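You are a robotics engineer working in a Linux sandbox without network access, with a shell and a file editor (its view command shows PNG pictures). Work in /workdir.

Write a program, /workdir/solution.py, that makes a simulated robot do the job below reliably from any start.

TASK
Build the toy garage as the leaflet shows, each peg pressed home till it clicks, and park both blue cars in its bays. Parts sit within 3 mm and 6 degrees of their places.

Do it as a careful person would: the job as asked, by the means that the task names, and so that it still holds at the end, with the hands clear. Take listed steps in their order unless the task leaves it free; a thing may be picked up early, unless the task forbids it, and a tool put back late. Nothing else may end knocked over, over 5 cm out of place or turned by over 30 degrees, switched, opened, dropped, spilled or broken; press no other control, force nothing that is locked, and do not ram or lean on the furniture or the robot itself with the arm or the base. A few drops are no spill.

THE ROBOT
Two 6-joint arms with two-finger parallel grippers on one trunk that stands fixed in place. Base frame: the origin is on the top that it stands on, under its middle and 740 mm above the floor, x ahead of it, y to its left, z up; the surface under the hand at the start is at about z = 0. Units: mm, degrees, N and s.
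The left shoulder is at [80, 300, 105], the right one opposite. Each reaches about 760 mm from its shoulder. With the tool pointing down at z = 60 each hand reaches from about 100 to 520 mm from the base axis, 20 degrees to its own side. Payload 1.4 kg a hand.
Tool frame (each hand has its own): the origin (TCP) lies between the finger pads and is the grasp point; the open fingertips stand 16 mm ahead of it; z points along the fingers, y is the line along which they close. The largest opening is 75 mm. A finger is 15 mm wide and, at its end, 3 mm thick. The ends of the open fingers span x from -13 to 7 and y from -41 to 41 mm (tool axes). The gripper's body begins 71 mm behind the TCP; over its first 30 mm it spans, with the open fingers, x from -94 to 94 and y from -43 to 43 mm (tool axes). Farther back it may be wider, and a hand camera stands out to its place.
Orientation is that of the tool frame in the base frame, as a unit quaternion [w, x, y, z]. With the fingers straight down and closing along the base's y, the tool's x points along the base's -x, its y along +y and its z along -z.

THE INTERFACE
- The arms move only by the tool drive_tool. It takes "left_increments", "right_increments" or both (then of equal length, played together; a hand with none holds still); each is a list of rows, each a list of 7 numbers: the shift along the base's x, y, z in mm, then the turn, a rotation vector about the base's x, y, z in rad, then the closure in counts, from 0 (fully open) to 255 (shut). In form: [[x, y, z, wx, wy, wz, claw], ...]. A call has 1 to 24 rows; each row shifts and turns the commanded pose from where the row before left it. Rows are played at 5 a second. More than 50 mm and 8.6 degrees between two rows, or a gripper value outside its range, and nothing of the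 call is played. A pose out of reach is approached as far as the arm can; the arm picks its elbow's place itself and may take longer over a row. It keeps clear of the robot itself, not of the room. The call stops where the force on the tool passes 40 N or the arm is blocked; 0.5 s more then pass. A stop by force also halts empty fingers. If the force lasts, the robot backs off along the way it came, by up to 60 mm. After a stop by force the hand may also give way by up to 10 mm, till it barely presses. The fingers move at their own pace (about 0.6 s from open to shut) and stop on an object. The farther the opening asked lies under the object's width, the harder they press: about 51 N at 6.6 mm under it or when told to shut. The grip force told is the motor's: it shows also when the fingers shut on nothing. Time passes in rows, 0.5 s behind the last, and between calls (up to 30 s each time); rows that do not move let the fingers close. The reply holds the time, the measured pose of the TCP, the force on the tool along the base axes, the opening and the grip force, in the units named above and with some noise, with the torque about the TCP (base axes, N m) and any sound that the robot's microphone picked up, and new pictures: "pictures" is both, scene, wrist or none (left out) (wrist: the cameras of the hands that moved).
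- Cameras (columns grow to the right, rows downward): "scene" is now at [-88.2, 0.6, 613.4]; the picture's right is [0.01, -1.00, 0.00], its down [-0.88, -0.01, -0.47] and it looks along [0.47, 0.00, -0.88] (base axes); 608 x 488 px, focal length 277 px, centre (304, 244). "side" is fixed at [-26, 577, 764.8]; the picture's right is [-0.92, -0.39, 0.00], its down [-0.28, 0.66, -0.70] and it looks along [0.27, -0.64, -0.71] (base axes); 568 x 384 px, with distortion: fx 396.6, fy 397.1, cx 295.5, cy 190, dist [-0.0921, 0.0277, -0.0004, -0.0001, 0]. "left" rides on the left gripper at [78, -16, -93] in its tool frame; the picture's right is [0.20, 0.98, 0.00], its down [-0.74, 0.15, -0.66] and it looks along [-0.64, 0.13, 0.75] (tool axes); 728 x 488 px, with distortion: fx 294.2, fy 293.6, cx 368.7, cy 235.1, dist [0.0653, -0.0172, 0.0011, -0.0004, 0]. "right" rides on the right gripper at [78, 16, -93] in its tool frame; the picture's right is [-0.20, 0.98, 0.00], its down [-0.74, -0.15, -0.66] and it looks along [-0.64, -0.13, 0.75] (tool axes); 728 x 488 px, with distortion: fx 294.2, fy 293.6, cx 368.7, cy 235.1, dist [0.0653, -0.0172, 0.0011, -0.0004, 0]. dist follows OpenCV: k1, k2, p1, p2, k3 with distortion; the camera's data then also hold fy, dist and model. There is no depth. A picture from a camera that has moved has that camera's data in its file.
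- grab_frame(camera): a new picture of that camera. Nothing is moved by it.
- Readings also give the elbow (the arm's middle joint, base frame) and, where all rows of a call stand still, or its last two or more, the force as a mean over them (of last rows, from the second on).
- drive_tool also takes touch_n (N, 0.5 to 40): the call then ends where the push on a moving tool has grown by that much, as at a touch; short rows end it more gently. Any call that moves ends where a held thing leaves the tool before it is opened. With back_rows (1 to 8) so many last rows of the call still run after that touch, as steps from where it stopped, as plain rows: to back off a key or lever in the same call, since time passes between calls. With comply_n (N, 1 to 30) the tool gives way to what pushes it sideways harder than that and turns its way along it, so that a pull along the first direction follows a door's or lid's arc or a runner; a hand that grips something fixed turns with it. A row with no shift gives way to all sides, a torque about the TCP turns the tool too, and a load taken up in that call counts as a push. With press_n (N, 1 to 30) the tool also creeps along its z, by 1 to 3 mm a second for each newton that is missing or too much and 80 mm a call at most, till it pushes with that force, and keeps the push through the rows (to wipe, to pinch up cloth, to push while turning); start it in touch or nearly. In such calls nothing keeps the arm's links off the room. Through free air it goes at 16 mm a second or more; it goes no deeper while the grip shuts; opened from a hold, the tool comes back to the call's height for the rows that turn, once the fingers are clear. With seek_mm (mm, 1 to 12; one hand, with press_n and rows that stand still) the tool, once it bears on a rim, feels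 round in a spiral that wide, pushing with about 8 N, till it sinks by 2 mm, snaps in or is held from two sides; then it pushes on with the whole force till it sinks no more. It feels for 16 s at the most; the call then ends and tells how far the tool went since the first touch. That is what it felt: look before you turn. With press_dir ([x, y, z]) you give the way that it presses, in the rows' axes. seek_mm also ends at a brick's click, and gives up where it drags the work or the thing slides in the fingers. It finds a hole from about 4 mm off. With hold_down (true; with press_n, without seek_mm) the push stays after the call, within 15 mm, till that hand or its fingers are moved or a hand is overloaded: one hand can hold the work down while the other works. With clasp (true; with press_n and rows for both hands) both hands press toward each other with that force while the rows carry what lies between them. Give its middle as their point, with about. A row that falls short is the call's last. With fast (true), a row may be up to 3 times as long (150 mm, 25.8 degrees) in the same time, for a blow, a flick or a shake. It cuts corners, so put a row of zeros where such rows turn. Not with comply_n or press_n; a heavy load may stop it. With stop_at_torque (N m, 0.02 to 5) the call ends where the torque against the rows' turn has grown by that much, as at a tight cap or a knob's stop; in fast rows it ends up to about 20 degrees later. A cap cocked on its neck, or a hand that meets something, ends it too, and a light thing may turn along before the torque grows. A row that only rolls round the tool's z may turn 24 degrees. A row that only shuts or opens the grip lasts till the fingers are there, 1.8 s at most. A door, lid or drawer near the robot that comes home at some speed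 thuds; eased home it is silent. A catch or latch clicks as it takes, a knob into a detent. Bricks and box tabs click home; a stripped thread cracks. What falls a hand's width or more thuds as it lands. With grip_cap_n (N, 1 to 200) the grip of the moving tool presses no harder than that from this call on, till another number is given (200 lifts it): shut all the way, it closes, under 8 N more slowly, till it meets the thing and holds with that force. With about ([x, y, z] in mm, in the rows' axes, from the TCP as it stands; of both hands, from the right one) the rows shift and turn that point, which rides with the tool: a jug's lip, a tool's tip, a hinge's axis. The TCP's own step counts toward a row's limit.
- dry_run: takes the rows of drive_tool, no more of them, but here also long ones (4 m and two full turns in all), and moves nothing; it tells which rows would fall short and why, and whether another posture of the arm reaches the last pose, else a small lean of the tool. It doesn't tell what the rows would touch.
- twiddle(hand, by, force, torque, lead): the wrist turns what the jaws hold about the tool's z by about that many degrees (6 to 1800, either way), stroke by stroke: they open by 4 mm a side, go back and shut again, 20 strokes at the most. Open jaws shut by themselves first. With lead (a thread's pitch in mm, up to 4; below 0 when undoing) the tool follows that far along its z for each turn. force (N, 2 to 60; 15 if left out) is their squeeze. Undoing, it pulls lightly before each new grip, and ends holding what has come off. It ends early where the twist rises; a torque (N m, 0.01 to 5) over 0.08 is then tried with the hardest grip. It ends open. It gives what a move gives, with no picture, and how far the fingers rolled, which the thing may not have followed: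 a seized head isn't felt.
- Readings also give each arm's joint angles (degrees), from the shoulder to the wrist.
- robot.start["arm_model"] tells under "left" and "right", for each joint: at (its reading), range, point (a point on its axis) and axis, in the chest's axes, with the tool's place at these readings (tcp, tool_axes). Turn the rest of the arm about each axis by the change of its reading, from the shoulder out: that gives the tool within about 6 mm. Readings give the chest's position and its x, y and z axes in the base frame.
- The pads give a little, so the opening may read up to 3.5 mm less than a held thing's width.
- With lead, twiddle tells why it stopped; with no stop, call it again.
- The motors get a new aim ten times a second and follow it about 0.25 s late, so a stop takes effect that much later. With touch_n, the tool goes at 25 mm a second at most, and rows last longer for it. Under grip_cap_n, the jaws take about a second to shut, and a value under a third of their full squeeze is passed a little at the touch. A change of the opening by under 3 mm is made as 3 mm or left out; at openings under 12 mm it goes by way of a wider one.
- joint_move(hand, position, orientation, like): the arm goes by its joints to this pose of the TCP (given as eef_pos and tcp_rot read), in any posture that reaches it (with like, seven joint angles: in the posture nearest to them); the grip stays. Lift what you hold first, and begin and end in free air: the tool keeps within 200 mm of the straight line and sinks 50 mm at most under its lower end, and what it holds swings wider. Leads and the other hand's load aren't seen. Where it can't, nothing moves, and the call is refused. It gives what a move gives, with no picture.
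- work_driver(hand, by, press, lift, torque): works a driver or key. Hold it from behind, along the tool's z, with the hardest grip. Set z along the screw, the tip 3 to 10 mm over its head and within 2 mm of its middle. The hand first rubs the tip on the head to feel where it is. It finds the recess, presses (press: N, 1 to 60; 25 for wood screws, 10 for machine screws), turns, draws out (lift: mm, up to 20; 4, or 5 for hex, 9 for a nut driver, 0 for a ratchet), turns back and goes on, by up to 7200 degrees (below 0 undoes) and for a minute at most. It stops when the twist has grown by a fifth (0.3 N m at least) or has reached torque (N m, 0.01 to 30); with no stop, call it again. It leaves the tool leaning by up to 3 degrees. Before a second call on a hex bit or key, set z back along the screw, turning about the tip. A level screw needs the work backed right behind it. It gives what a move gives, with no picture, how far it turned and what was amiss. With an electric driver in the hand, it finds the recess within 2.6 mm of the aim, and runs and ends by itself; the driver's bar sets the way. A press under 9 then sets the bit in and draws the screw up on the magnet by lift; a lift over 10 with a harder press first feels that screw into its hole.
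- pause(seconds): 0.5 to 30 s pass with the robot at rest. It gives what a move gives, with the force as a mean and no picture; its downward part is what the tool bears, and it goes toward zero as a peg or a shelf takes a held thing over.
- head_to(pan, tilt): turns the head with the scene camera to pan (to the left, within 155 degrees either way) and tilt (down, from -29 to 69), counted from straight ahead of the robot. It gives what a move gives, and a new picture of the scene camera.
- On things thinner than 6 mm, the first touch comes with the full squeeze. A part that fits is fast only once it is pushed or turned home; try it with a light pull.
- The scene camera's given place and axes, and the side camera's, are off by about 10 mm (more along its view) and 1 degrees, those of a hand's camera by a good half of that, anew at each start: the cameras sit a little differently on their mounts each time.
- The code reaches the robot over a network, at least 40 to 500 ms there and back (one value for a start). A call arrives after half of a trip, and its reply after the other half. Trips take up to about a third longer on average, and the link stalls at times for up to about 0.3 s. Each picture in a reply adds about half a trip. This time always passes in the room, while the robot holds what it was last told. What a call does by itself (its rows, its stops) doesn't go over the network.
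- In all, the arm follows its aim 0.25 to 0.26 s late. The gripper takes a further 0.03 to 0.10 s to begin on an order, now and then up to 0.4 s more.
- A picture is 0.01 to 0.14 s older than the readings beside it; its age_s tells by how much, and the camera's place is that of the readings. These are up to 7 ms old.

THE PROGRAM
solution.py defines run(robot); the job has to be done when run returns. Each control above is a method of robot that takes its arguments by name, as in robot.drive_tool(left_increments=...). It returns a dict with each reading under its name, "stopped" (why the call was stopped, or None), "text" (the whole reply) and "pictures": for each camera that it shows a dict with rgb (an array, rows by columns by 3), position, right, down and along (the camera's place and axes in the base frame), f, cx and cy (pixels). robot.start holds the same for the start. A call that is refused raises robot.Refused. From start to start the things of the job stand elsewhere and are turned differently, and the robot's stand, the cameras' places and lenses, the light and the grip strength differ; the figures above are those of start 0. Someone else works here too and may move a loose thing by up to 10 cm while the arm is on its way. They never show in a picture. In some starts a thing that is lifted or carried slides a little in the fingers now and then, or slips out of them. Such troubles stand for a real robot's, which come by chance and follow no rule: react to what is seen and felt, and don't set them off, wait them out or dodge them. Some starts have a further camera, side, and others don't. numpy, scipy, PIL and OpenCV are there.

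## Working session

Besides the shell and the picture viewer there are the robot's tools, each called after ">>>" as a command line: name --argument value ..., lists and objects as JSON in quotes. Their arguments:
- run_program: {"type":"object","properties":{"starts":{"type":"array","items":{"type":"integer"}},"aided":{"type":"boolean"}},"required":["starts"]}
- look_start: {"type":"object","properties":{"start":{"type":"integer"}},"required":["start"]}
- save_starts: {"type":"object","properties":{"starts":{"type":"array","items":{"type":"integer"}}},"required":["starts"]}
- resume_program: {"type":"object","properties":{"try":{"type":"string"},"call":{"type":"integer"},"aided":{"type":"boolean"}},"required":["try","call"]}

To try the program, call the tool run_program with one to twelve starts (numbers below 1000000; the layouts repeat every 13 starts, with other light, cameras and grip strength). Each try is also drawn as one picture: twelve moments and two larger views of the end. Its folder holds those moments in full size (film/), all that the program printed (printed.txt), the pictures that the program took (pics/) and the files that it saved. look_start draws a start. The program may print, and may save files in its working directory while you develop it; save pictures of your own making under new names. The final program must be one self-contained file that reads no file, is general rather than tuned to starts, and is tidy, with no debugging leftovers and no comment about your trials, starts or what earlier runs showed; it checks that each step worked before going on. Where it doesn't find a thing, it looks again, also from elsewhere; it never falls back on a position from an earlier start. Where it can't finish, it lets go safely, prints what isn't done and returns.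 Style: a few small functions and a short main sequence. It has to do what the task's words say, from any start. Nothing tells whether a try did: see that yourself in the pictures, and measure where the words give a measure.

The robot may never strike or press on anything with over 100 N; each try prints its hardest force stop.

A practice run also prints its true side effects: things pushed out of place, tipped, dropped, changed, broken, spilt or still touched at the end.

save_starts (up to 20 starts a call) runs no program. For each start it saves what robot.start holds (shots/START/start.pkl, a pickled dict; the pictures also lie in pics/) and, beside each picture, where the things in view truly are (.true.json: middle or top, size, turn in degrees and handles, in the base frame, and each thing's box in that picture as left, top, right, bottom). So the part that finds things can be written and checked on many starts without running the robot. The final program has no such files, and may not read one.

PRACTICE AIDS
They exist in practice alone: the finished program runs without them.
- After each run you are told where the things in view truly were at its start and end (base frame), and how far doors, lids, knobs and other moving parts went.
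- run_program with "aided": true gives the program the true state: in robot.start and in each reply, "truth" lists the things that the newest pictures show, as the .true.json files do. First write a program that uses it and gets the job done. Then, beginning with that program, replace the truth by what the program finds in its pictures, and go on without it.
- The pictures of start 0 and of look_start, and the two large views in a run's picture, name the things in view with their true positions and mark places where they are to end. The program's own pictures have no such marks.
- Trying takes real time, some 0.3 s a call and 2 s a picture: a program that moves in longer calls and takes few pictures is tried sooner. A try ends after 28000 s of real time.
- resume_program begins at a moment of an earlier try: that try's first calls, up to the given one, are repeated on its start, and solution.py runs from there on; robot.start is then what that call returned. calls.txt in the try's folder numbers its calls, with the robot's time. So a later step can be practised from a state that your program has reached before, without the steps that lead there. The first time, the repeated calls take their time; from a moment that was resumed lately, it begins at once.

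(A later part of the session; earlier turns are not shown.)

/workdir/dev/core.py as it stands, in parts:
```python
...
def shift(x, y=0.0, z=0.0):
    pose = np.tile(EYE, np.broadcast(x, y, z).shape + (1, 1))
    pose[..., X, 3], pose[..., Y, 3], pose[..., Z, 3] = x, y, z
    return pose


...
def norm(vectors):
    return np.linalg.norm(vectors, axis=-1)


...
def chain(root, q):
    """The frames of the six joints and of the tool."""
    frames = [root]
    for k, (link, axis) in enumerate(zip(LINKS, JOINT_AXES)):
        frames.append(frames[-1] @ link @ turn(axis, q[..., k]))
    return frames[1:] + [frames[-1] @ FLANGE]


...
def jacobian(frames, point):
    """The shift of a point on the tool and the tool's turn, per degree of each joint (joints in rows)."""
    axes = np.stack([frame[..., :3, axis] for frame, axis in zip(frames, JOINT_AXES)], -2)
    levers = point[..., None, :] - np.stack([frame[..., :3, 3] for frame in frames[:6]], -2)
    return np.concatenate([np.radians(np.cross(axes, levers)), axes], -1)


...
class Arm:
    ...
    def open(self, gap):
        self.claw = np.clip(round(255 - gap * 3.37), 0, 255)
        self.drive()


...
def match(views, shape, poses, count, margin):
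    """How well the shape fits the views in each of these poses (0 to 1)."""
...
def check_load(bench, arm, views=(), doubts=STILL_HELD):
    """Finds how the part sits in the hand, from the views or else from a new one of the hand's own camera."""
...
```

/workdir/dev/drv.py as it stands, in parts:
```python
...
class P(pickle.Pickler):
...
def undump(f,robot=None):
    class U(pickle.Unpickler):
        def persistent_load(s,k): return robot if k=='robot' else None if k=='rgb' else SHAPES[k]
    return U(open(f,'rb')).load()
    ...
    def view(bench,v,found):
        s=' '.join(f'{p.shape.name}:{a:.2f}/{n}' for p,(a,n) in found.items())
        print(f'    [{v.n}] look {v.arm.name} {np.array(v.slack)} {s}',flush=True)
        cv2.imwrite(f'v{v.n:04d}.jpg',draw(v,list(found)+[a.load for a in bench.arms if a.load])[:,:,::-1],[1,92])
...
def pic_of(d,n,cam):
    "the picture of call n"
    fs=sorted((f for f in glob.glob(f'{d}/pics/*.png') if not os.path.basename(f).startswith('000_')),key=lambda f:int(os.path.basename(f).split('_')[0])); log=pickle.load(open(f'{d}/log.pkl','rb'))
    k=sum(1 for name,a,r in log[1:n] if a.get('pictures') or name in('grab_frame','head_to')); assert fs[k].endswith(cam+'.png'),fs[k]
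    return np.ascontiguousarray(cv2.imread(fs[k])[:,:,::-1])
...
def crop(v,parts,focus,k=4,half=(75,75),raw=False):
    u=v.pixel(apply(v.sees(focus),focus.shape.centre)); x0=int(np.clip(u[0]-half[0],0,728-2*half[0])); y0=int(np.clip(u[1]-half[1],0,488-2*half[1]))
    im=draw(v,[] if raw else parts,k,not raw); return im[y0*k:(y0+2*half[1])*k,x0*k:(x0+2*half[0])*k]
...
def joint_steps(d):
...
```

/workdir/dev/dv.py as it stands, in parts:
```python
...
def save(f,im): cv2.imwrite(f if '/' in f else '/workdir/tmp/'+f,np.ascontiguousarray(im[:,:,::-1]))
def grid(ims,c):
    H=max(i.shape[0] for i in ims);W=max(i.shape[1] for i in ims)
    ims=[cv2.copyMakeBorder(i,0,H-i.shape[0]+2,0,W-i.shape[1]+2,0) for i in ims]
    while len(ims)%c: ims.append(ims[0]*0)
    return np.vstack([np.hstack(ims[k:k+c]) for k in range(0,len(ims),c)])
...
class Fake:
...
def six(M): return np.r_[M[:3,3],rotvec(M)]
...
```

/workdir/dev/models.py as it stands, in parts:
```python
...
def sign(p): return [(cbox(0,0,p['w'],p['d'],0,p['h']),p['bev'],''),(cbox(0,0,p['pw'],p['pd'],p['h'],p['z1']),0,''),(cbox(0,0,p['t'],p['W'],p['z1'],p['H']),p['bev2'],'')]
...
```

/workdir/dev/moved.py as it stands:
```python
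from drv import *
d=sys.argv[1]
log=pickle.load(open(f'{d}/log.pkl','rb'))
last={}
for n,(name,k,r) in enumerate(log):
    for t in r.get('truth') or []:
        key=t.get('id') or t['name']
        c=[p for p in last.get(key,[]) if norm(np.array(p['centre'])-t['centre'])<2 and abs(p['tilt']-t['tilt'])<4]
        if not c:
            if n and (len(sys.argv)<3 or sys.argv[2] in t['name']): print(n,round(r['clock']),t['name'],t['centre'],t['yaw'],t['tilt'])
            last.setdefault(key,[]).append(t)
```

```bash
cd /workdir/dev; cat > ../tmp/k.py <<'E'
import sys; sys.path.insert(0,'/workdir/dev')
from drv import *
for s,nm,side in ((16,'left',1),(18,'left',1),(25,'right',-1),(21,'left',1)):
    st=joint_steps(f'/workdir/runs/023_start{s}')
    foot=shift(60,300*side,0); A=[];B=[];N=[]
    for n,name,aims,q0,q1,r in st:
        ks=[(k,r[k]) for k in r if 'joints allow' in k or 'reach' in k]
        if ks: print('   ',n,name,str(ks)[:200],aims.max(0),aims.min(0))
        if name==nm and len(aims)>4 and abs(aims[-1]-aims[-3]).max()<1e-6 and norm(np.array(r[nm+'_ft_force']))<3.5:
            d=aims[-1]-aims[max(0,len(aims)-7)]
            if abs(d).max()<1: continue
            h=np.sign(d)*(abs(d)>0.5); fr=chain(foot,q1); J=jacobian(fr,fr[-1][:3,3]).T
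            Ji=np.linalg.inv(J)[:,:3]
            A.append(Ji); B.append(aims[-1]-q1-h*FRICTION*1.3); N.append(n)
    A=np.array(A);B=np.array(B)
    print(s,nm)
    for k in range(0,len(A)-15,30):
        x=np.linalg.lstsq(A[k:k+30].reshape(-1,3),B[k:k+30].ravel(),rcond=None)[0]; print('  ',N[k],x)
E
python ../tmp/k.py | cut -c1-260 | head -70
```

```text
    3 right [("right joints allow a turn about the tool's z of", [120.0, -120.0])] [  0.52  25.19 100.81  81.53   0.37   0.84] [ -0.48 -35.47  73.71  53.9   -0.56  -0.68]
    5 left [("left joints allow a turn about the tool's z of", [210.0, -30.0])] [-0.48 24.7  82.89 79.44 -0.8  -0.81] [-43.78  11.66  76.07  77.17 -11.88 -86.96]
    6 left [("left joints allow a turn about the tool's z of", [210.0, -30.0])] [-43.3   17.34  82.01  77.8  -11.21 -86.28] [-43.3   17.34  82.01  77.8  -11.21 -86.28]
    8 left [("left joints allow a turn about the tool's z of", [60.0, -180.0])] [-43.04  17.34  82.61  77.8   16.72  58.16] [-57.75  13.72  74.59  72.98 -11.21 -86.28]
    10 left [("left joints allow a turn about the tool's z of", [10.0, -230.0])] [-57.75  27.3   74.59  72.98  25.27 103.72] [-62.28  13.04  72.32  71.76  16.72  58.16]
    11 left [("left joints allow a turn about the tool's z of", [10.0, -230.0])] [-61.8   27.3   73.19  72.56  24.6  103.04] [-61.8   27.3   73.19  72.56  24.6  103.04]
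    13 left [("left joints allow a turn about the tool's z of", [130.0, -120.0])] [ -6.93  27.3  106.3   76.93  24.6  103.04] [-61.8   -6.84  73.19  72.52  -3.57  -3.96]
    15 left [("left joints allow a turn about the tool's z of", [220.0, -40.0])] [ 27.59  -6.84 126.58  79.31  -3.57  -3.96] [ -6.93 -27.2  106.3   76.93 -20.6  -71.2 ]
    16 left [("left joints allow a turn about the tool's z of", [220.0, -40.0])] [ 27.11 -26.61 125.7   78.69 -19.93 -70.52] [ 27.11 -26.61 125.7   78.69 -19.93 -70.52]
    18 left [("left joints allow a turn about the tool's z of", [60.0, -90.0])] [ 27.11 -26.38 125.7   85.64 -16.46  42.26] [-17.95 -35.07 120.45  78.69 -22.18 -70.52]
    20 left [("left joints allow a turn about the tool's z of", [30.0, -220.0])] [-17.95 -23.22 120.68  85.     6.12  83.1 ] [-23.08 -36.35 119.82  65.71 -22.87  42.26]
    21 left [("left joints allow a turn about the tool's z of", [30.0, -220.0])] [-18.84 -23.22 120.68  65.71   6.12  83.1 ] [-18.84 -23.22 120.68  65.71   6.12  83.1 ]
    23 left [("left joints allow a turn about the tool's z of", [10.0, -240.0])] [-18.84 -23.22 132.62  66.48  47.7   99.86] [-68.58 -25.02 120.68  65.71   5.34  82.54]
    24 left [("left joints allow a turn about the tool's z of", [10.0, -240.0])] [-68.1  -24.4  131.73  66.48  47.01  99.18] [-68.1  -24.4  131.73  66.48  47.01  99.18]
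    26 left [("left joints allow a turn about the tool's z of", [50.0, -200.0])] [-51.88  -7.   131.73  75.1   47.01  99.18] [-68.1  -24.6  109.93  66.48  19.53  63.64]
    27 left [("left joints allow a turn about the tool's z of", [50.0, -200.0])] [-52.36  -7.8  110.81  74.47  20.22  64.32] [-52.36  -7.8  110.81  74.47  20.22  64.32]
    29 left [("left joints allow a turn about the tool's z of", [10.0, -240.0])] [  5.22  -7.8  122.75  76.27  20.92 101.2 ] [-52.77 -19.17 110.81  74.2   19.1   64.32]
    30 left [("left joints allow a turn about the tool's z of", [10.0, -240.0])] [  4.74 -18.49 121.87  75.66  19.79 100.52] [  4.74 -18.49 121.87  75.66  19.79 100.52]
    32 left [("left joints allow a turn about the tool's z of", [60.0, -180.0])] [ 49.28  13.36 121.87  76.91  20.14 100.52] [  3.99 -18.49  85.99  75.66   8.16  55.43]
    33 left [("left joints allow a turn about the tool's z of", [60.0, -180.0])] [48.8  12.33 86.87 76.35  8.84 56.1 ] [48.8  12.33 86.87 76.35  8.84 56.1 ]
    35 left [("left joints allow a turn about the tool's z of", [200.0, -40.0])] [60.48 30.13 87.63 77.83  9.42 56.45] [ 48.51  11.8   63.47  76.2  -27.53 -71.83]
    37 left [("left joints allow a turn about the tool's z of", [200.0, -40.0])] [ 60.    34.17  64.33  77.12 -26.84 -71.15] [ 60.    30.13  64.33  77.12 -26.84 -71.15]
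    38 left [("left joints allow a turn about the tool's z of", [200.0, -40.0])] [ 60.    34.17  64.33  77.12 -26.84 -71.15] [ 60.    34.17  64.33  77.12 -26.84 -71.15]
    40 left [("left joints allow a turn about the tool's z of", [230.0, -10.0])] [ 60.    34.17 120.84  77.12 -21.88 -70.9 ] [  46.02  -14.81   64.33   45.43  -26.84 -100.56]
    41 left [("left joints allow a turn about the tool's z of", [230.0, -10.0])] [ 46.5  -14.01 119.93  46.3  -22.57 -99.88] [ 46.5  -14.01 119.93  46.3  -22.57 -99.88]
    43 left [("left joints allow a turn about the tool's z of", [120.0, -120.0])] [ 50.48 -14.01 119.93  56.08   0.79   0.67] [ 46.5  -35.41  99.19  46.3  -23.1  -99.88]
    45 right [("right joints allow a turn about the tool's z of", [10.0, -40.0])] [ 60.16  39.24 100.    67.04  15.13 106.3 ] [ -0.11 -35.19  53.1   55.     0.    -0.  ]
    46 right [("right joints allow a turn about the tool's z of", [10.0, -40.0])] [ 59.68  37.93  53.99  66.22  14.46 105.62] [ 59.68  37.93  53.99  66.22  14.46 105.62]
    48 right [("right joints allow a turn about the tool's z of", [170.0, -70.0])] [ 68.12  37.93  55.29  66.22  14.46 105.62] [ 59.68  30.89  49.83  62.32  -2.66 -45.74]
    50 right [("right joints allow a turn about the tool's z of", [30.0, -10.0])] [ 71.37  43.38  49.83  62.35  -2.66 -45.74] [  68.12   28.82   47.96   61.39   -9.26 -107.08]
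    51 right [("right joints allow a turn about the tool's z of", [30.0, -10.0])] [  70.89   43.38   48.83   62.35   -8.59 -106.4 ] [  70.89   43.38   48.83   62.35   -8.59 -106.4 ]
    53 right [("right joints allow a turn about the tool's z of", [230.0, -10.0])] [  72.34   43.38   78.71   62.35   -8.5  -105.29] [  70.89   25.47   48.83   44.64  -24.59 -106.4 ]
    54 right [("right joints allow a turn about the tool's z of", [230.0, -10.0])] [  71.86   26.72   77.8    45.53  -23.92 -105.83] [  71.86   26.72   77.8    45.53  -23.92 -105.83]
    56 right [("right joints allow a turn about the tool's z of", [70.0, -160.0])] [ 71.86  26.72 102.25  46.12  -8.27  39.9 ] [  65.38    3.19   77.8    32.32  -23.92 -105.95]
    58 right [("right joints allow a turn about the tool's z of", [20.0, -210.0])] [ 65.38   3.19 110.47  32.32  -3.26  90.71] [ 63.36  -0.7  102.25  27.83  -8.27  39.9 ]
    59 right [("right joints allow a turn about the tool's z of", [20.0, -210.0])] [ 63.84   0.28 109.54  28.81  -3.93  90.03] [ 63.84   0.28 109.54  28.81  -3.93  90.03]
    61 right [("right joints allow a turn about the tool's z of", [20.0, -220.0])] [ 64.12   2.55 109.54  64.63  27.92  95.33] [ 30.39 -11.24 106.1   28.81  -4.33  89.27]
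    62 right [("right joints allow a turn about the tool's z of", [20.0, -220.0])] [ 30.87   2.55 107.    63.83  27.25  94.65] [ 30.87   2.55 107.    63.83  27.25  94.65]
    64 right [("right joints allow a turn about the tool's z of", [10.0, -250.0])] [ 31.19   2.55 131.54  75.8   27.25 105.  ] [  6.02 -33.23 107.    63.25  20.68  94.29]
    65 right [("right joints allow a turn about the tool's z of", [10.0, -250.0])] [  6.5  -32.67 130.65  75.13  21.35 104.32] [  6.5  -32.67 130.65  75.13  21.35 104.32]
    67 right [("right joints allow a turn about the tool's z of", [160.0, -90.0])] [ 32.36   1.9  130.65  75.13  21.63 104.32] [  6.5  -32.84  99.32  73.82  -5.61 -31.82]
    69 right [("right joints allow a turn about the tool's z of", [230.0, -10.0])] [ 44.79  18.99  99.32  73.88  -5.61 -31.82] [ 32.36   1.9   84.38  73.51 -18.9  -99.46]
    70 right [("right joints allow a turn about the tool's z of", [230.0, -10.0])] [ 44.31  17.89  85.26  73.88 -18.23 -98.78] [ 44.31  17.89  85.26  73.88 -18.23 -98.78]
    72 right [("right joints allow a turn about the tool's z of", [70.0, -170.0])] [44.31 18.66 85.98 76.06  9.74 42.47] [ 27.49  17.61  71.42  73.88 -18.23 -98.78]
    74 right [("right joints allow a turn about the tool's z of", [10.0, -70.0])] [27.49 31.58 71.42 76.62 20.62 99.76] [20.87 18.66 65.83 75.83  9.74 42.47]
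    75 right [("right joints allow a turn about the tool's z of", [10.0, -70.0])] [21.35 31.58 66.7  75.83 19.95 99.08] [21.35 31.58 66.7  75.83 19.95 99.08]
    76 right [("right joints allow a turn about the tool's z of", [10.0, -70.0])] [21.35 31.58 66.7  75.83 19.95 99.08] [21.35 31.58 66.7  75.83 19.95 99.08]
    78 right [("right joints allow a turn about the tool's z of", [20.0, -220.0])] [21.41 31.58 92.96 75.83 19.95 99.08] [14.42  6.38 66.7  67.29  1.84 88.44]
    79 right [("right joints allow a turn about the tool's z of", [20.0, -220.0])] [14.9  20.51 92.07 68.01  2.51 89.12] [14.9  20.51 92.07 68.01  2.51 89.12]
    81 right [("right joints allow a turn about the tool's z of", [20.0, -220.0])] [14.9  22.53 99.41 68.01  2.93 89.19] [14.64 20.51 92.07 59.15  2.51 88.97]
    82 right [("right joints allow a turn about the tool's z of", [20.0, -220.0])] [14.64 22.53 99.41 59.15  2.93 88.97] [14.64 22.53 99.41 59.15  2.93 88.97]
    84 right [("right joints allow a turn about the tool's z of", [20.0, -220.0])] [ 14.74  23.97 102.    59.15   2.93  89.94] [14.64 22.53 99.41 55.1   2.78 88.97]
    85 right [("right joints allow a turn about the tool's z of", [20.0, -220.0])] [ 14.86  23.97 102.    55.48   2.78  90.2 ] [ 14.7   22.71 100.5   55.1    2.15  89.94]
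    86 right [("right joints allow a turn about the tool's z of", [20.0, -220.0])] [ 14.87  22.71 101.41  55.54   2.68  90.2 ] [ 14.86  22.69 100.5   55.48   2.15  89.54]
    87 right [("right joints allow a turn about the tool's z of", [20.0, -220.0])] [ 14.87  22.69 101.41  55.54   2.68  89.54] [ 14.87  22.69 101.41  55.54   2.68  89.54]
    89 right [("right joints allow a turn about the tool's z of", [20.0, -220.0])] [ 14.94  22.69 101.41  63.5    2.68  89.54] [14.87 19.28 95.45 55.54  2.68 89.41]
    90 right [("right joints allow a turn about the tool's z of", [20.0, -220.0])] [14.91 19.28 95.45 63.5   2.68 89.41] [14.91 19.28 95.45 63.5   2.68 89.41]
    92 right [("right joints allow a turn about the tool's z of", [10.0, -230.0])] [ 29.74  19.28 107.25  63.5   49.36 101.92] [14.91  7.56 95.45 31.09  2.68 89.41]
    93 right [("right joints allow a turn about the tool's z of", [10.0, -230.0])] [ 29.26  16.1  106.43  31.91  48.71 101.24] [ 29.26  16.1  106.43  31.91  48.71 101.24]
    94 left [("left joints allow a turn about the tool's z of", [120.0, -120.0])] [ 50.   -34.92 100.    54.98   0.1   -0.01] [ 50.   -34.92 100.    54.98   0.1   -0.01]
    96 left [("left joints allow a turn about the tool's z of", [170.0, -70.0])] [ 50.16 -17.4  115.08  54.98   0.1   -0.01] [-29.4  -34.96 100.    40.63 -15.66 -46.13]
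    97 left [("left joints allow a turn about the tool's z of", [170.0, -70.0])] [-28.92 -18.16 114.16  41.62 -14.97 -45.45] [-28.92 -18.16 114.16  41.62 -14.97 -45.45]
    99 left [("left joints allow a turn about the tool's z of", [170.0, -70.0])] [-28.92 -13.01 120.    41.62 -14.56 -45.45] [-31.2  -18.16 114.16  29.36 -14.97 -47.76]
    100 left [("left joints allow a turn about the tool's z of", [170.0, -70.0])] [-31.2  -13.01 120.    29.36 -14.88 -47.76] [-31.2  -13.01 120.    29.36 -14.88 -47.76]
    102 left [("left joints allow a turn about the tool's z of", [170.0, -70.0])] [-31.2  -10.39 121.63  29.36 -13.82 -47.76] [-32.09 -13.01 120.    24.39 -14.88 -48.07]
    103 left [("left joints allow a turn about the tool's z of", [170.0, -70.0])] [-31.71 -10.39 121.63  25.29 -13.82 -46.64] [-32.09 -12.12 120.75  24.39 -15.17 -48.07]
    104 left [("left joints allow a turn about the tool's z of", [170.0, -70.0])] [-31.71 -11.35 120.77  25.31 -14.34 -46.64] [-31.75 -12.12 120.75  25.29 -15.17 -47.31]
    105 left [("left joints allow a turn about the tool's z of", [170.0, -70.0])] [-31.75 -11.35 120.77  25.31 -14.34 -47.31] [-31.75 -11.35 120.77  25.31 -14.34 -47.31]
    106 right [("right joints allow a turn about the tool's z of", [10.0, -230.0])] [ 29.26  16.1  106.43  31.91  48.71 101.24] [ 29.26  16.1  106.43  31.91  48.71 101.24]
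    108 right [("right joints allow a turn about the tool's z of", [20.0, -220.0])] [ 29.26  16.1  106.43  49.18  51.06 101.24] [ 21.42  11.06 100.29  31.91  48.63  90.16]Traceback (most recent call last):
  File "/workdir/dev/../tmp/k.py", line 8, in <module>
    if ks: print('   ',n,name,str(ks)[:200],aims.max(0),aims.min(0))
           ~~~~~^^^^^^^^^^^^^^^^^^^^^^^^^^^^^^^^^^^^^^^^^^^^^^^^^^^^
BrokenPipeError: [Errno 32] Broken pipe
```

```bash
cd /workdir/dev; sed -i "s/if 'joints allow' in k or 'reach' in k/if 'reach' in k/" ../tmp/k.py; python ../tmp/k.py | cut -c1-160 | awk '/^[0-9]/{printf "\n"} {printf "%s ",$0}' | sed 's/  */ /g'
```

```text
16 left 5 [-0.1 0.15 -0.11] 206 [-0.32 -0.47 0.58] 327 [0.09 0.46 0.34] 451 [-0.48 -0.38 -0.98] 597 [-0.65 -0.95 -0.73] 714 [ 0.9 -1.55 0.25] 846 [ 1.1 -3.02 0.38] 958 [ 0.05 -3.6 0.77] 1085 [ 0.47 -4.18 2.37] 1195 [ 1.23 -3.65 2.32] 
18 left 7 [ 0.87 -0.92 -0.76] 164 [ 1.52 -0.83 -1.52] 307 [ 1.72 -1.09 -1.29] 439 [ 1.18 -2.96 -3.45] 602 [ 1.2 -4.13 -1.02] 754 [ 1.53 -4.03 -1.27] 999 [ 0.82 -4.53 -1.8 ] 1149 [ 0.47 -4.78 -2.22] 1235 [ 0.65 -5.15 -2.42] 1425 [ 0.31 -4.87 -3.23] 1515 [ 0.06 -3.52 -1.7 ] 
25 right 3 [ 0.95 -0.1 -0.13] 164 [-0.41 -0.57 -0.29] 273 [ 0.13 -0.06 -0.28] 362 [ 0.63 -0.14 -1.42] 517 [ 0.01 1.67 -0. ] 648 [0.31 1.97 1.11] 740 [1.08 2.63 0.5 ] 840 [0.39 3.64 0.65] 1005 [1.2 4.76 2.59] 1124 [-0.09 2.59 2.71] 1232 [-1.35 2.42 2.48] 
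21 left 5 [ 1.04 -0.51 -0.69] 189 [ 0.92 -0.81 -1.65] 343 [ 2. -0.44 -0.28] 476 [ 1.24 -2.22 1.43] 631 [ 0.01 -2.39 1.88] 729 [ 0.33 -3.88 0.2 ] 829 [ 0.27 -4.1 -0.37] 958 [-0.19 -3.6 -0.93] 
```

```bash
cd /workdir; grep -n "a deck is not" runs/023_start24/out.txt; sed -n '/a deck is not/,$p' runs/023_start24/out.txt | head -12| cut -c1-170; grep -B12 "a deck is not" runs/023_start24/out.txt | cut -c1-170; cd dev; python moved.py ../runs/023_start24 deck | tail -22
```

```text
559:a deck is not where it was
a deck is not where it was
  search [100.    29.22  15.  ] 1 {'deck': 1} 0
  search [ 60.   -10.78  15.  ] 1 {'deck': 1} 0
  search [20.   29.22 15.  ] 1 {'deck': 1} 0
  search [ 20.   -50.78  15.  ] 1 {'deck': 1} 0
  search [-20.   -10.78  15.  ] 1 {'deck': 1} 0
  search [340.    29.22  15.  ] 1 {'deck': 1} 0
  search [100.   269.22  15.  ] 1 {'deck': 1} 0
  search [220.   269.22  15.  ] 1 {'deck': 1} 0
  search [  60.   -250.78   15.  ] 1 {'deck': 1} 0
  search [300.   229.22  15.  ] 1 {'deck': 1} 0
  search [380.   149.22  15.  ] 1 {'deck': 1} 0
  off [-0.49 -3.44 20.13] [ 2.14 -3.03 -0.16]
  aimed [0.17 0.26] [ 0.96 -0.39 15.74] [-0.28 -0.28  0.19]
  pecked [ 1.17 -1.76 14.79] [-1.6  1.1  9.3]
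  jiggled [ 2.35 -3.02 15.16] [-0.1  0.2  7.2]
    [822] look left [-0.16 -0.26  0.03 -0.09  0.06 -0.09] base:0.89/174 pillar:0.00/0 pillar:0.85/110 pillar:0.98/53 pillar:0.00/0 pump:1.00/20 pump:0.66/35
      track deck [0.81 0.76 0.76 0.69 0.75] [-0.84  1.4  -1.41  0.49 -2.66  0.04]
    [822] load right 0.81 slid [  0.13  17.57  -0.28  -0.45 -21.39  -0.09] truth-mine [-1.6  -4.03 -2.3 ] tilt 0/1
  off [ 1.4  -0.35 15.45] [-0.22  0.74  1.03]
the deck does not go home
== checkpoint 831 deck cpu 86 clock 1269.0
  direct right [inf]
  via inf inf
a deck is not where it was
752 1173 parking deck [269.0, -255.0, 95.0] 83.0 0
760 1180 parking deck [269.0, -254.0, 107.0] 83.0 5
763 1184 parking deck [272.0, -252.0, 106.0] 83.0 1
764 1186 parking deck [272.0, -253.0, 104.0] 83.0 1
766 1189 parking deck [273.0, -254.0, 106.0] 83.0 1
768 1191 parking deck [273.0, -253.0, 99.0] 83.0 1
770 1193 parking deck [271.0, -255.0, 96.0] 84.0 0
779 1200 parking deck [274.0, -253.0, 108.0] 84.0 5
782 1203 parking deck [276.0, -253.0, 107.0] 83.0 1
787 1211 parking deck [277.0, -253.0, 99.0] 84.0 2
789 1213 parking deck [276.0, -254.0, 96.0] 84.0 1
798 1220 parking deck [276.0, -253.0, 109.0] 84.0 4
801 1223 parking deck [280.0, -253.0, 107.0] 84.0 1
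806 1231 parking deck [280.0, -255.0, 107.0] 84.0 0
811 1238 parking deck [279.0, -258.0, 114.0] 85.0 4
814 1242 parking deck [282.0, -255.0, 108.0] 85.0 1
822 1254 parking deck [284.0, -255.0, 108.0] 85.0 0
824 1257 parking deck [282.0, -259.0, 113.0] 86.0 4
827 1261 parking deck [286.0, -255.0, 137.0] 87.0 14
833 1276 parking deck [105.0, 2.0, 183.0] -2.0 30
835 1278 parking deck [106.0, 9.0, 55.0] 0.0 2
837 1280 parking deck [108.0, 9.0, 36.0] 0.0 20Traceback (most recent call last):
  File "/workdir/dev/moved.py", line 8, in <module>
    c=[p for p in last.get(key,[]) if norm(np.array(p['centre'])-t['centre'])<2 and abs(p['tilt']-t['tilt'])<4]
                                                                                        ~^^^^^^^^
KeyError: 'tilt'
```

View /workdir/runs/023_start24/film.png

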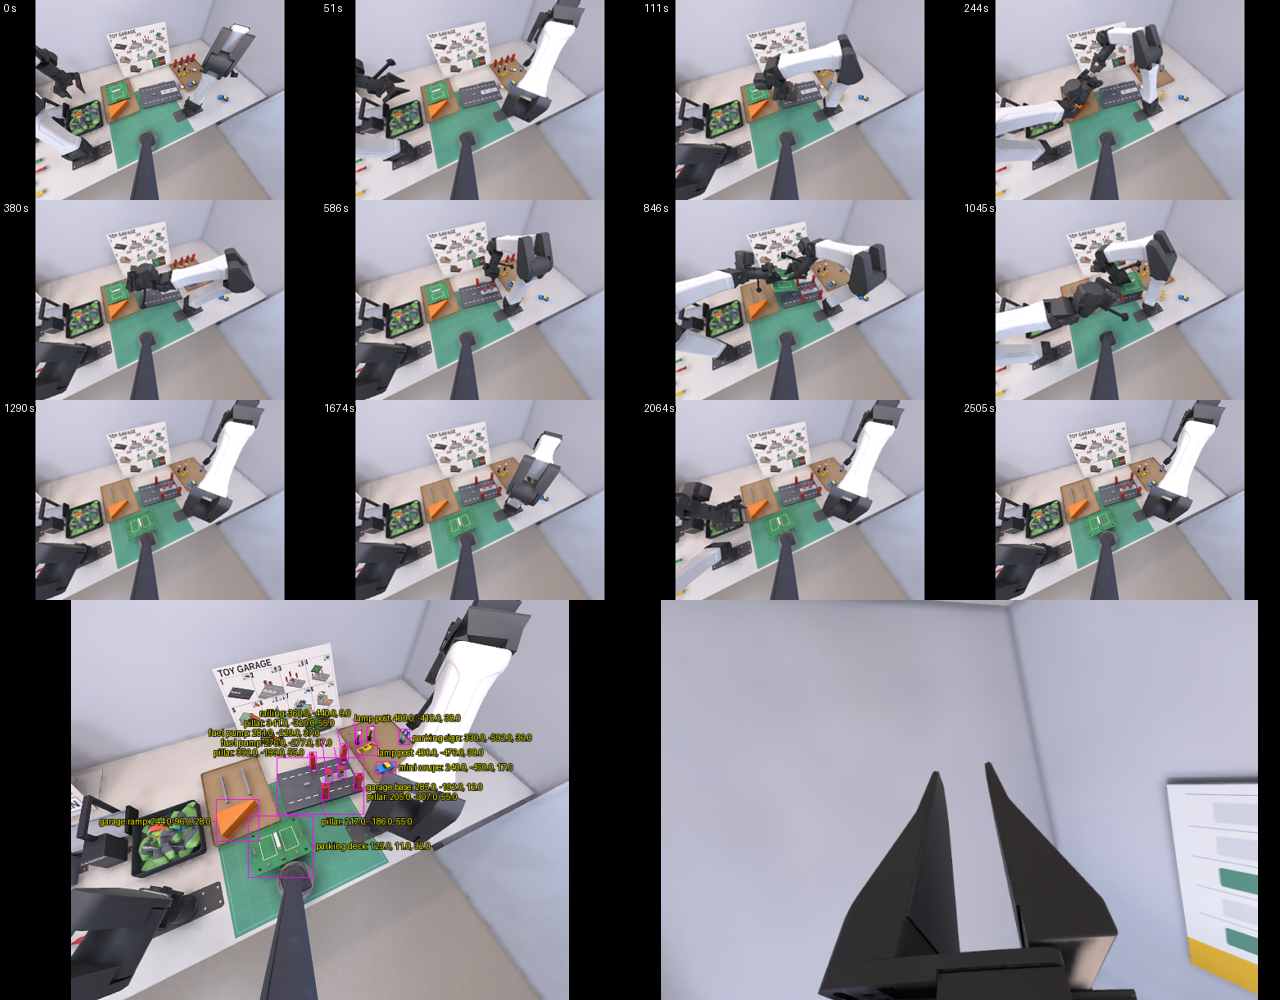

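```bash
cd /workdir; sed -i "s/abs(p\['tilt'\]-t\['tilt'\])/abs(p.get('tilt',0)-t.get('tilt',0))/; s/t\['yaw'\],t\['tilt'\])/t.get('yaw'),t.get('tilt'))/" dev/moved.py; f=runs/023_start15/out.txt; n=$(grep -n "cannot reach so far" $f | head -1 | cut -d: -f1); sed -n "$((n-12)),$((n+78))p" $f | grep -v "track" | cut -c1-170
```

```text
  line [-0.66 -1.03  0.22  0.2  -0.05  0.02] [-0.9 -1.5  0.3]
  at grasp [-0.66 -1.03  0.22  0.2  -0.05  0.02] [-0.9 -1.5  0.3]
  gap 17.3 18 [ 0.4 -0.2  0.5]
    [385] load right 0.89 slid [-1.58  1.01 -7.94  0.68 -9.74  0.58] truth-mine [-5.1   8.49 -8.1 ] tilt 80/73
  direct right [inf inf inf inf]
  via 5.789406124243612 7.496775240110589
hand over 191 [ 36.55 -19.07 128.99   5.49  18.16 -51.73]
    [388] load right 0.85 slid [-1.42  0.31 -8.09  0.11 -9.74  0.26] truth-mine [  6.56   3.75 -10.41] tilt 94/84
  open 48.1 31
    [393] look left [ -3.45 -20.11  -8.73  -6.31   3.67   3.32] pillar:0.77/52
the left arm cannot reach so far
== checkpoint 397 pillar cpu 63 clock 710.2
  direct right [inf inf inf inf]
  via 6.278982733381232 8.162488417758155
hand over 284 [ 37.12 -23.62 148.1  -34.57  26.44 -44.93]
    [400] load right 0.89 slid [ -2.24  -1.39 -10.32  -0.59 -17.51  -1.03] truth-mine [ -2.     8.76 -13.44] tilt 72/61
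  open 48.1 31
    [405] look left [-8.53  3.2  -4.78  2.27  1.4   0.05] pillar:0.37/57
the left hand does not see what it is to take
== checkpoint 410 pillar cpu 64 clock 733.6
  direct right [inf inf inf inf]
  via 6.3970922578896765 8.352997173743347
hand over 191 [ 46.81 -14.48 132.39 -11.76  44.85 -32.01]
    [413] load right 0.85 slid [ -1.48  -1.14 -10.03  -0.49 -14.75  -1.  ] truth-mine [ -2.35   3.01 -14.07] tilt 76/61
  open 48.1 31
    [417] look left [ -1.91 -26.98 -12.73  -5.19   4.11   1.94] pillar:0.56/70
  line [ 1.1   2.89  3.51 -0.38 -0.46 -0.08] [ 0.4 -0.8  1.1]
    [421] look left [ 3.87  2.09 -1.6  -2.79  0.41  0.95] pillar:0.40/50
the left hand does not see what it is to take
== checkpoint 426 pillar cpu 66 clock 764.9
  direct right [inf inf inf inf]
  via 6.108125941890707 8.310795976796703
hand over 189 [ 25.33  -6.36 120.68  20.96  45.46 -69.82]
    [429] load right 0.88 slid [ -1.96  -0.91  -9.42  -0.27 -14.7   -0.71] truth-mine [  2.38   3.58 -13.31] tilt 96/82
  open 48.1 31
    [433] look left [ -0.22 -22.51 -13.18  -2.53   3.16   0.06] pillar:0.41/54
the left hand does not see what it is to take
== checkpoint 436 pillar cpu 67 clock 784.8
  direct right [inf inf inf inf]
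  via 6.643482483128237 8.460163027721553
hand over 286 [ 37.06  -3.23 117.14  20.07  42.76 -66.24]
    [439] load right 0.87 slid [ -1.93  -0.86  -9.43  -0.26 -14.68  -0.64] truth-mine [  1.95   5.62 -12.5 ] tilt 96/82
  open 48.1 31
    [443] look left [-9.69  0.91 -5.85  0.41 -1.06  0.48] pillar:0.55/33
  line [2.31 1.88 1.3  0.   0.39 0.17] [0.  1.  0.3]
    [446] look left [ -0.33  -2.28 -11.26   0.5    0.13   0.13] pillar:0.62/40
  line [ 1.27  2.55 -0.34 -0.24 -0.04  0.08] [-2.2  2.2 -0.7]
  at grasp [-0.04  0.37 -0.29  0.38 -0.47 -0.36] [-1.1  0.7 -0.8]
  gap 25.5 18 [-1.1  1.1 -0.5]
the left hand has missed
== checkpoint 460 pillar cpu 69 clock 830.6
  direct right [inf inf inf inf]
  via 6.955664745212109 8.961808684850567
hand over 284 [ 32.75  13.21 123.14 -34.85  61.44 -65.69]
    [463] load right 0.88 slid [ -1.9   -0.78  -9.47  -0.11 -14.71  -0.71] truth-mine [-6.18  8.84 -9.51] tilt 80/72
  open 48.5 31
    [467] look left [-15.43  -3.3  -15.4   -0.97  -0.31   0.32] pillar:0.43/76
the left hand does not see what it is to take
== checkpoint 470 pillar cpu 70 clock 851.0
  direct right [inf inf inf inf]
  via 6.123556282608848 7.715007087315451
hand over 189 [ 36.88 -14.94 143.21 -22.92  24.23 -45.01]
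    [473] load right 0.89 slid [ -2.04  -0.81  -9.32  -0.19 -14.67  -0.66] truth-mine [  1.64   6.01 -13.55] tilt 82/70
  open 48.5 31
    [477] look left [ -6.98 -19.14  -1.93  -2.17   2.16   0.04] pillar:0.71/72
  line [-0.77 -1.39  0.54  0.01 -0.2  -0.14] [-0.3 -0.2  0.9]
    [480] look left [  4.87  -4.74 -11.93  -1.78   1.03   0.23] pillar:0.40/48
the left hand does not see what it is to take
== checkpoint 483 pillar cpu 72 clock 877.4
  direct right [inf inf inf inf]
  via 6.572298478935001 8.479585102742794
hand over 189 [ 37.09  15.73  99.26   6.77  55.74 -58.46]
    [486] load right 0.87 slid [ -2.03  -0.95  -9.18  -0.17 -14.53  -0.85] truth-mine [ -1.16   5.48 -13.08] tilt 83/69
  open 48.5 31
    [490] look left [ -2.39 -23.56 -10.3   -3.87   5.26   0.03] pillar:0.66/61
  line [-0.23  1.11  0.63 -0.32 -0.4   0.06] [-1.1  0.3  1.5]
    [494] look left [ 4.19 -1.09 -4.7  -0.78  0.26 -0.54] pillar:0.63/49
  line [ 1.23  2.07 -2.29 -0.31 -0.18 -0.33] [-4.2  4.3 -0.2]
  at grasp [ 1.23  2.07 -2.29 -0.31 -0.18 -0.33] [-4.2  4.3 -0.2]
  gap 17.1 18 [-2.3  1.1  0.6]
    [506] load left 0.90 slid [4.87 0.27 1.12 0.61 6.78 0.8 ] truth-mine [ -2.32  21.96 -15.61] tilt 73/67
```

```bash
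cd /workdir; f=runs/023_start15/out.txt; grep -n -B14 -A1 "\[385\] load" $f | cut -c1-170; cd dev; cat > ../tmp/k.py <<'E'
import sys; sys.path.insert(0,'/workdir/dev')
from drv import *
d='/workdir/runs/023_start15'; n=385
bench,name,_,_=undump(f'{d}/s{n:04d}.pkl',Fake(None)); arm=bench.arms[name=='right']; arm.picture['rgb']=pic_of(d,n,name)
v=bench.view(arm,arm.picture); p=arm.load; ims=[crop(v,[p],p,4,(90,90),True),crop(v,[p],p,4,(90,90))]
print(six(p.place),six(inv(arm.grasp)))
check_load(bench,arm,[v],HELD/2); ims.append(crop(v,[p],p,4,(90,90)))
save('m.png',grid(ims,3))
E
python ../tmp/k.py
```

```text
221-    [362] load left 0.91 slid [ 0.23  0.16 -0.33 -0.07  0.17  0.57] truth-mine [-0.97 -4.26 -1.33] tilt 0/0
222-  direct left [   inf    inf    inf 156.52]
223-  via 10.473743388921676 12.876560853026035
224-hand over 113 [-47.     8.82  99.75  22.8   -9.93 -99.47]
225-      track pillar [0.94 0.86 0.86 0.86 0.87] [ 0.04  0.19 -0.11  0.06 -0.01  0.49]
226-    [366] load left 0.94 slid [ 0.27  0.19 -0.44  0.06  0.15  0.49] truth-mine [-1.42 -0.33 -2.97] tilt 80/81
227-  open 48.1 31
228-    [370] look right [ 1.6  -1.12 -5.82 -1.55  0.45 -0.58] pillar:1.00/18
229-  line [-1.12 -3.94 -1.69  0.54  0.03  0.18] [-0.5 -0.7  0.8]
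230-    [373] look right [ 2.56  0.82 -4.4   0.04  1.21  0.05] pillar:0.61/18
231-  line [-0.66 -1.03  0.22  0.2  -0.05  0.02] [-0.9 -1.5  0.3]
232-  at grasp [-0.66 -1.03  0.22  0.2  -0.05  0.02] [-0.9 -1.5  0.3]
233-  gap 17.3 18 [ 0.4 -0.2  0.5]
234-      track pillar [0.64 0.74 0.82 0.81 0.77] [-2.98  0.99 -8.11  0.68 -9.86  0.58]
235:    [385] load right 0.89 slid [-1.58  1.01 -7.94  0.68 -9.74  0.58] truth-mine [-5.1   8.49 -8.1 ] tilt 80/73
236-  direct right [inf inf inf inf]
[  11.38    1.47  -14.42   46.39   -0.35 -173.86] [  10.      0.    -14.32   46.59    0.   -173.87]
      track pillar [0.64 0.74 0.82 0.81 0.77] [-2.98  0.99 -8.11  0.68 -9.86  0.58]
```

View /workdir/tmp/m.png

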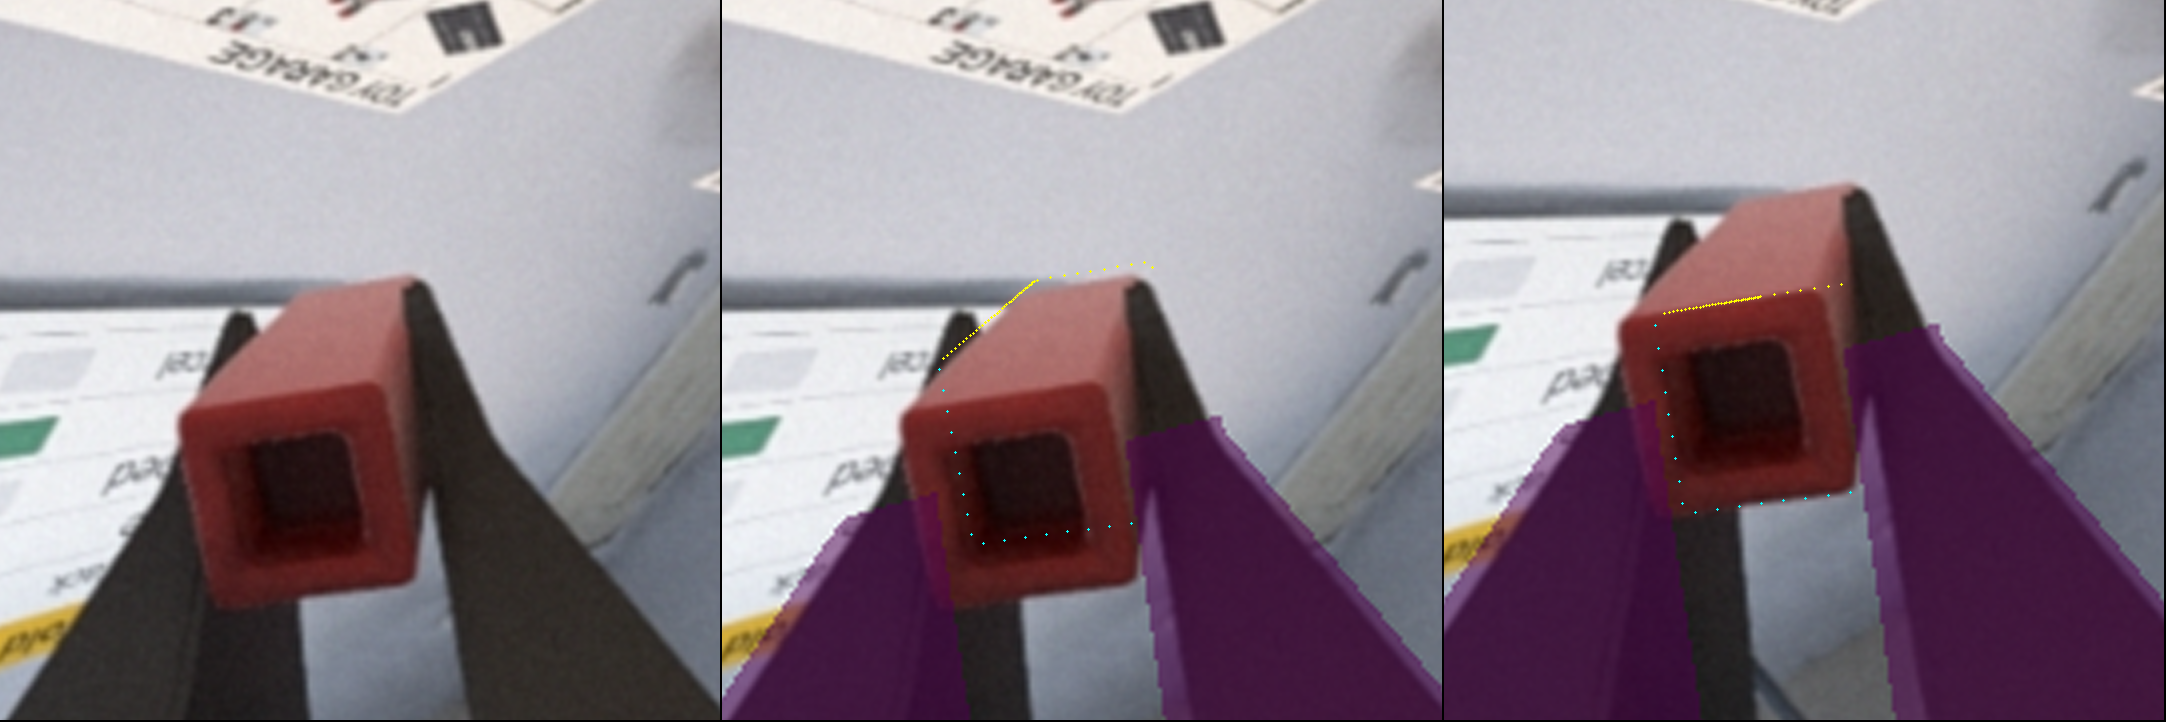

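```bash
cd /workdir; f=runs/023_start15/out.txt; n=$(grep -n "a base is not where" $f | head -1 | cut -d: -f1); sed -n "$((n-14)),$((n+14))p" $f | grep -v "track" | cut -c1-190; echo ......; n=$(grep -n "the right hand has met" $f | head -1 | cut -d: -f1); sed -n "$((n-8)),$((n+1))p" $f | grep -v "track" | cut -c1-190;  echo ......; n=$(grep -n "the right arm was stopped" $f | head -1 | cut -d: -f1); sed -n "$((n-10)),$((n+10))p" $f | grep -v "track" | cut -c1-190
```

```text
    [625] load right 0.82 slid [-0.5  -0.03 -1.43 -0.34 -1.25 -0.43] truth-mine [-0.94 -0.17 -3.36] tilt 54/54
  open 74.8 61
    [629] look left [ 5.43 -2.49 -1.59 -0.3  -0.85  1.05] ramp:0.92/123
  line [ 1.34 -1.35 -1.61  1.1   0.02  0.15] [1.2 0.5 0.1]
    [632] look left [ 0.48 -0.35 -1.24  0.45 -0.4  -0.05] ramp:0.78/125
  line [ 0.25 -1.11 -0.64  0.52 -0.07  0.48] [ 0.  -1.   1.1]
  at grasp [ 0.25 -1.11 -0.64  0.52 -0.07  0.48] [ 0.  -1.   1.1]
  gap 47.5 48 [0.4 0.5 0.7]
    [643] load left 0.89 slid [ 3.55  0.16 -0.89 -0.33 -0.71  0.51] truth-mine [-0.83  1.69 -7.86] tilt 54/53
  direct left [1.59]
seat left [-0.    0.01 -1.  ] [ -14.46   -0.13   44.06    0.8  -179.29    0.52]
    [648] look left [-11.99   3.54   4.03   2.6   -0.14   0.16] base:0.49/93 pillar:0.00/0
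a base is not where it was
the base is not to be seen
== checkpoint 672 ramp cpu 86 clock 1213.6
  direct left [1.59]
seat left [-0.    0.01 -1.  ] [ -14.46   -0.13   44.06    0.8  -179.29    0.52]
  watcher 156 [-262.6   -45.14  101.53] 0.95
    [680] look right [ 1.43  1.2   1.6  -0.28 -0.05 -0.02] base:0.73/124 pillar:0.90/73 pillar:0.00/0 pillar:0.00/0 pump:0.65/108 pump:0.88/59
    [681] look left [-0.33  0.61  3.58 -0.94  0.92 -0.09] base:0.51/65 pillar:0.25/4
    [681] load left 0.92 slid [ 5.19  2.41 -2.84  0.54 -1.6   1.21] truth-mine [ 0.7  -2.84  0.51] tilt 2/2
  off [ -1.83 -11.09  30.56] [ 0.36  2.01 -0.06]
    [684] look right [ 0.02  0.41 -0.21  0.04 -0.03 -0.1 ] base:0.70/120 pillar:0.97/73 pillar:0.00/0 pillar:0.00/0 pump:0.86/108 pump:0.86/59
    [685] look left [-1.77 -0.16  0.36  0.3  -0.96  0.08] base:0.64/47 pillar:0.00/0 pillar:0.00/0
    [685] load left 0.80 slid [ 6.73  0.11 -3.04 -0.04 -0.72  0.27] truth-mine [-0.16 -0.09 -0.05] tilt 1/0
......
pick railing [198.98  45.33   4.38] right 869 [-0.   -0.01 -1.  ]
  open 54.6 37
    [963] look right [ 1.92  3.12 -3.63  0.66  0.32  0.29] railing:0.99/144 tray:0.84/90
  line [ 0.36 -1.98  0.2   0.59  0.32 -0.25] [ 0.4 -0.3  1. ]
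    [966] look right [-0.1  -0.44 -0.35 -0.36 -0.29  0.24] railing:0.96/144 tray:0.76/72
  line [ 1.54 -4.48 -0.76  0.97  0.44  0.1 ] [ 1.8 -1.   5.1]
the right hand has met something
== checkpoint 971 railing cpu 127 clock 1729.3
......
  open 54.6 37
    [975] look right [ 1.19  1.55 -5.32  0.08 -0.07  0.16] railing:0.97/144 tray:0.92/89
  line [-0.92 -0.79 -0.24  0.36  0.35 -0.06] [-0.2  0.5  1.4]
    [978] look right [ 1.31  0.21 -0.33 -0.25 -0.3   0.04] railing:0.95/144 tray:0.81/74
  line [ 1.08 -2.67 -1.04  0.3   0.26  0.03] [ 0.8 -0.7  4.8]
  at grasp [ 1.08 -2.67 -1.04  0.3   0.26  0.03] [ 0.8 -0.7  4.8]
  gap 22.9 24 [ 0.1 -0.5  0. ]
    [984] right stopped in row 10 (right hand): the held thing left the tool {}
the right arm was stopped: stopped in row 10 (right hand): the held thing left the tool; the commanded pose is now the measured one
  search [180.    30.22  15.  ] 1 {'railing': 1} 0
  search [196.32  42.1    3.17] 1 {'railing': 1} 2
== checkpoint 997 railing cpu 133 clock 1775.8
pick railing [196.6   42.13   3.82] right 908 [-0.25 -0.01 -0.97]
  open 54.0 37
    [1007] look right [ 2.01 -0.71  0.21 -0.14  0.77  0.13] tray:0.94/18 railing:0.99/130
  line [ 0.52  0.01  1.1   0.52 -0.01 -0.13] [ 1.2 -0.6 -0.5]
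    [1010] look right [ 0.07  0.1  -0.05 -0.33 -0.   -0.08] tray:0.93/15 railing:0.94/129
```

```bash
cd /workdir; cat > dev/pecks.py <<'E'
import sys,re,glob
for d in sorted(glob.glob(f'/workdir/runs/{sys.argv[1]}_start*'),key=lambda d:int(d.split('start')[1])):
    out=[]; cur=None
    for l in open(d+'/out.txt'):
        if l.startswith('== checkpoint'): cur=[l.split()[3][:3],'']; out.append(cur)
        elif cur is None: continue
        elif l.startswith('hand over'): cur[1]+='H'
        elif l.startswith('  watcher'): cur[1]+='W'
        elif l.startswith('  pecked'): cur[1]+='.'
        elif l.startswith('  jiggled'): cur[1]=cur[1][:-1]+'j'
        elif l.startswith('  down'): cur[1]+='d'
        elif re.match('(the|a|no|there) ',l): cur[1]+='!'
    print(d.split('start')[1],' '.join(a+':'+b for a,b in out))
E
python dev/pecks.py 023
```

```text
14 pum:H.d pum:H.d pil:jjjdWj.d pil:.d pil:HH.d pil:HH.d dec:Wjd ram:jd sig:jd lam:jd lam:jd car:d car:HHd rai:Hjd rai:H.d
15 pum:Hjd pum:Hjj.d pil:.d pil:jd pil:.d pil:HH! pil:H! pil:H! pil:H! pil:H! pil:H! pil:H! pil:HW.d dec:Wj.d ram:HH!! ram:Wjd sig:HHjj.d lam:.d lam:.d car:d car:d rai:! rai:! rai:HWjd.d rai:Hj.d
16 pum:H.d pum:HHH.d pil:.d pil:HH.d pil:HHjj.d pil:HHHjd dec:Wjdjjj.dj! dec:Wjjjjjj! dec:Wjj.d.d.dj! dec:Wjjjj.d.d! dec:W.d ram:HH! ram:HWj.d sig:HH.d lam:.d lam:! lam:! lam:! lam:! lam:! lam:! lam:! lam:! lam:!
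17 pum:H.d pum:H.d pil:.d pil:.d pil:.d pil:HHHj.d dec:W.d ram:jjjW.d sig:HHjd lam:jd lam:.d car:d car:d rai:H.d rai:Hjj.d
18 pum:Hjdjd.dWjjjjjj! pum:Wjjjjjj! pum:Wjjjjd pum:H.d pil:jjjWjjjjjj! pil:W.d pil:.d pil:! pil:W.d pil:Hjd dec:HWjjjjjj! dec:Wjjjjjd ram:j.d sig:! sig:Wjj.d lam:.d lam:.d car:H! car:HHWd car:HHHd rai:.d rai:jjjW.d
19 pum:.d pum:H.d pil:.d pil:.d pil:.d pil:HHj.d dec:W.d ram:HH! ram:H! ram:H! ram:H! ram:HW! ram:Wj.d sig:.d lam:.d lam:jjjW.d.d.djd.dj! lam:Wj.d car:d! car:Wd car:d! car:Wd rai:H.d rai:H.d
21 pum:H.d pum:H.d pil:.d pil:jjjWj.d pil:j.d pil:HH.d dec:W.d ram:HH! ram:W.d sig:j.d lam:.d lam:jj.d car:HHd car:Hd rai:Hj.d rai:H.d
22 pum:.d pum:H.d pil:jjd pil:jjd pil:.d pil:jd dec:W.d ram:jjjWjjd sig:.d lam:j.d lam:jd car:d! car:Wd car:HHd rai:HHjd rai:Hj.d
24 pum:! pum:HHW.d pum:HH.d pil:.d pil:.d pil:.d pil:HH.d dec:HHWjjjjjj! dec:Wjjj.d.d.d! dec:Wj.d.d.djj! dec:! dec:! dec:! dec:! dec:! dec:!
25 pum:HH.d pum:HH.d pil:.d pil:.d pil:.d pil:.d dec:Wj.djjjj! dec:Wjjjj.dj! dec:W.d ram:jjd sig:j.d lam:jjjW.d lam:jjjWjjjjjj! lam:Wjjjjjj! lam:! lam:W.d car:d! car:Wd car:HHd rai:jd rai:HHjd
```

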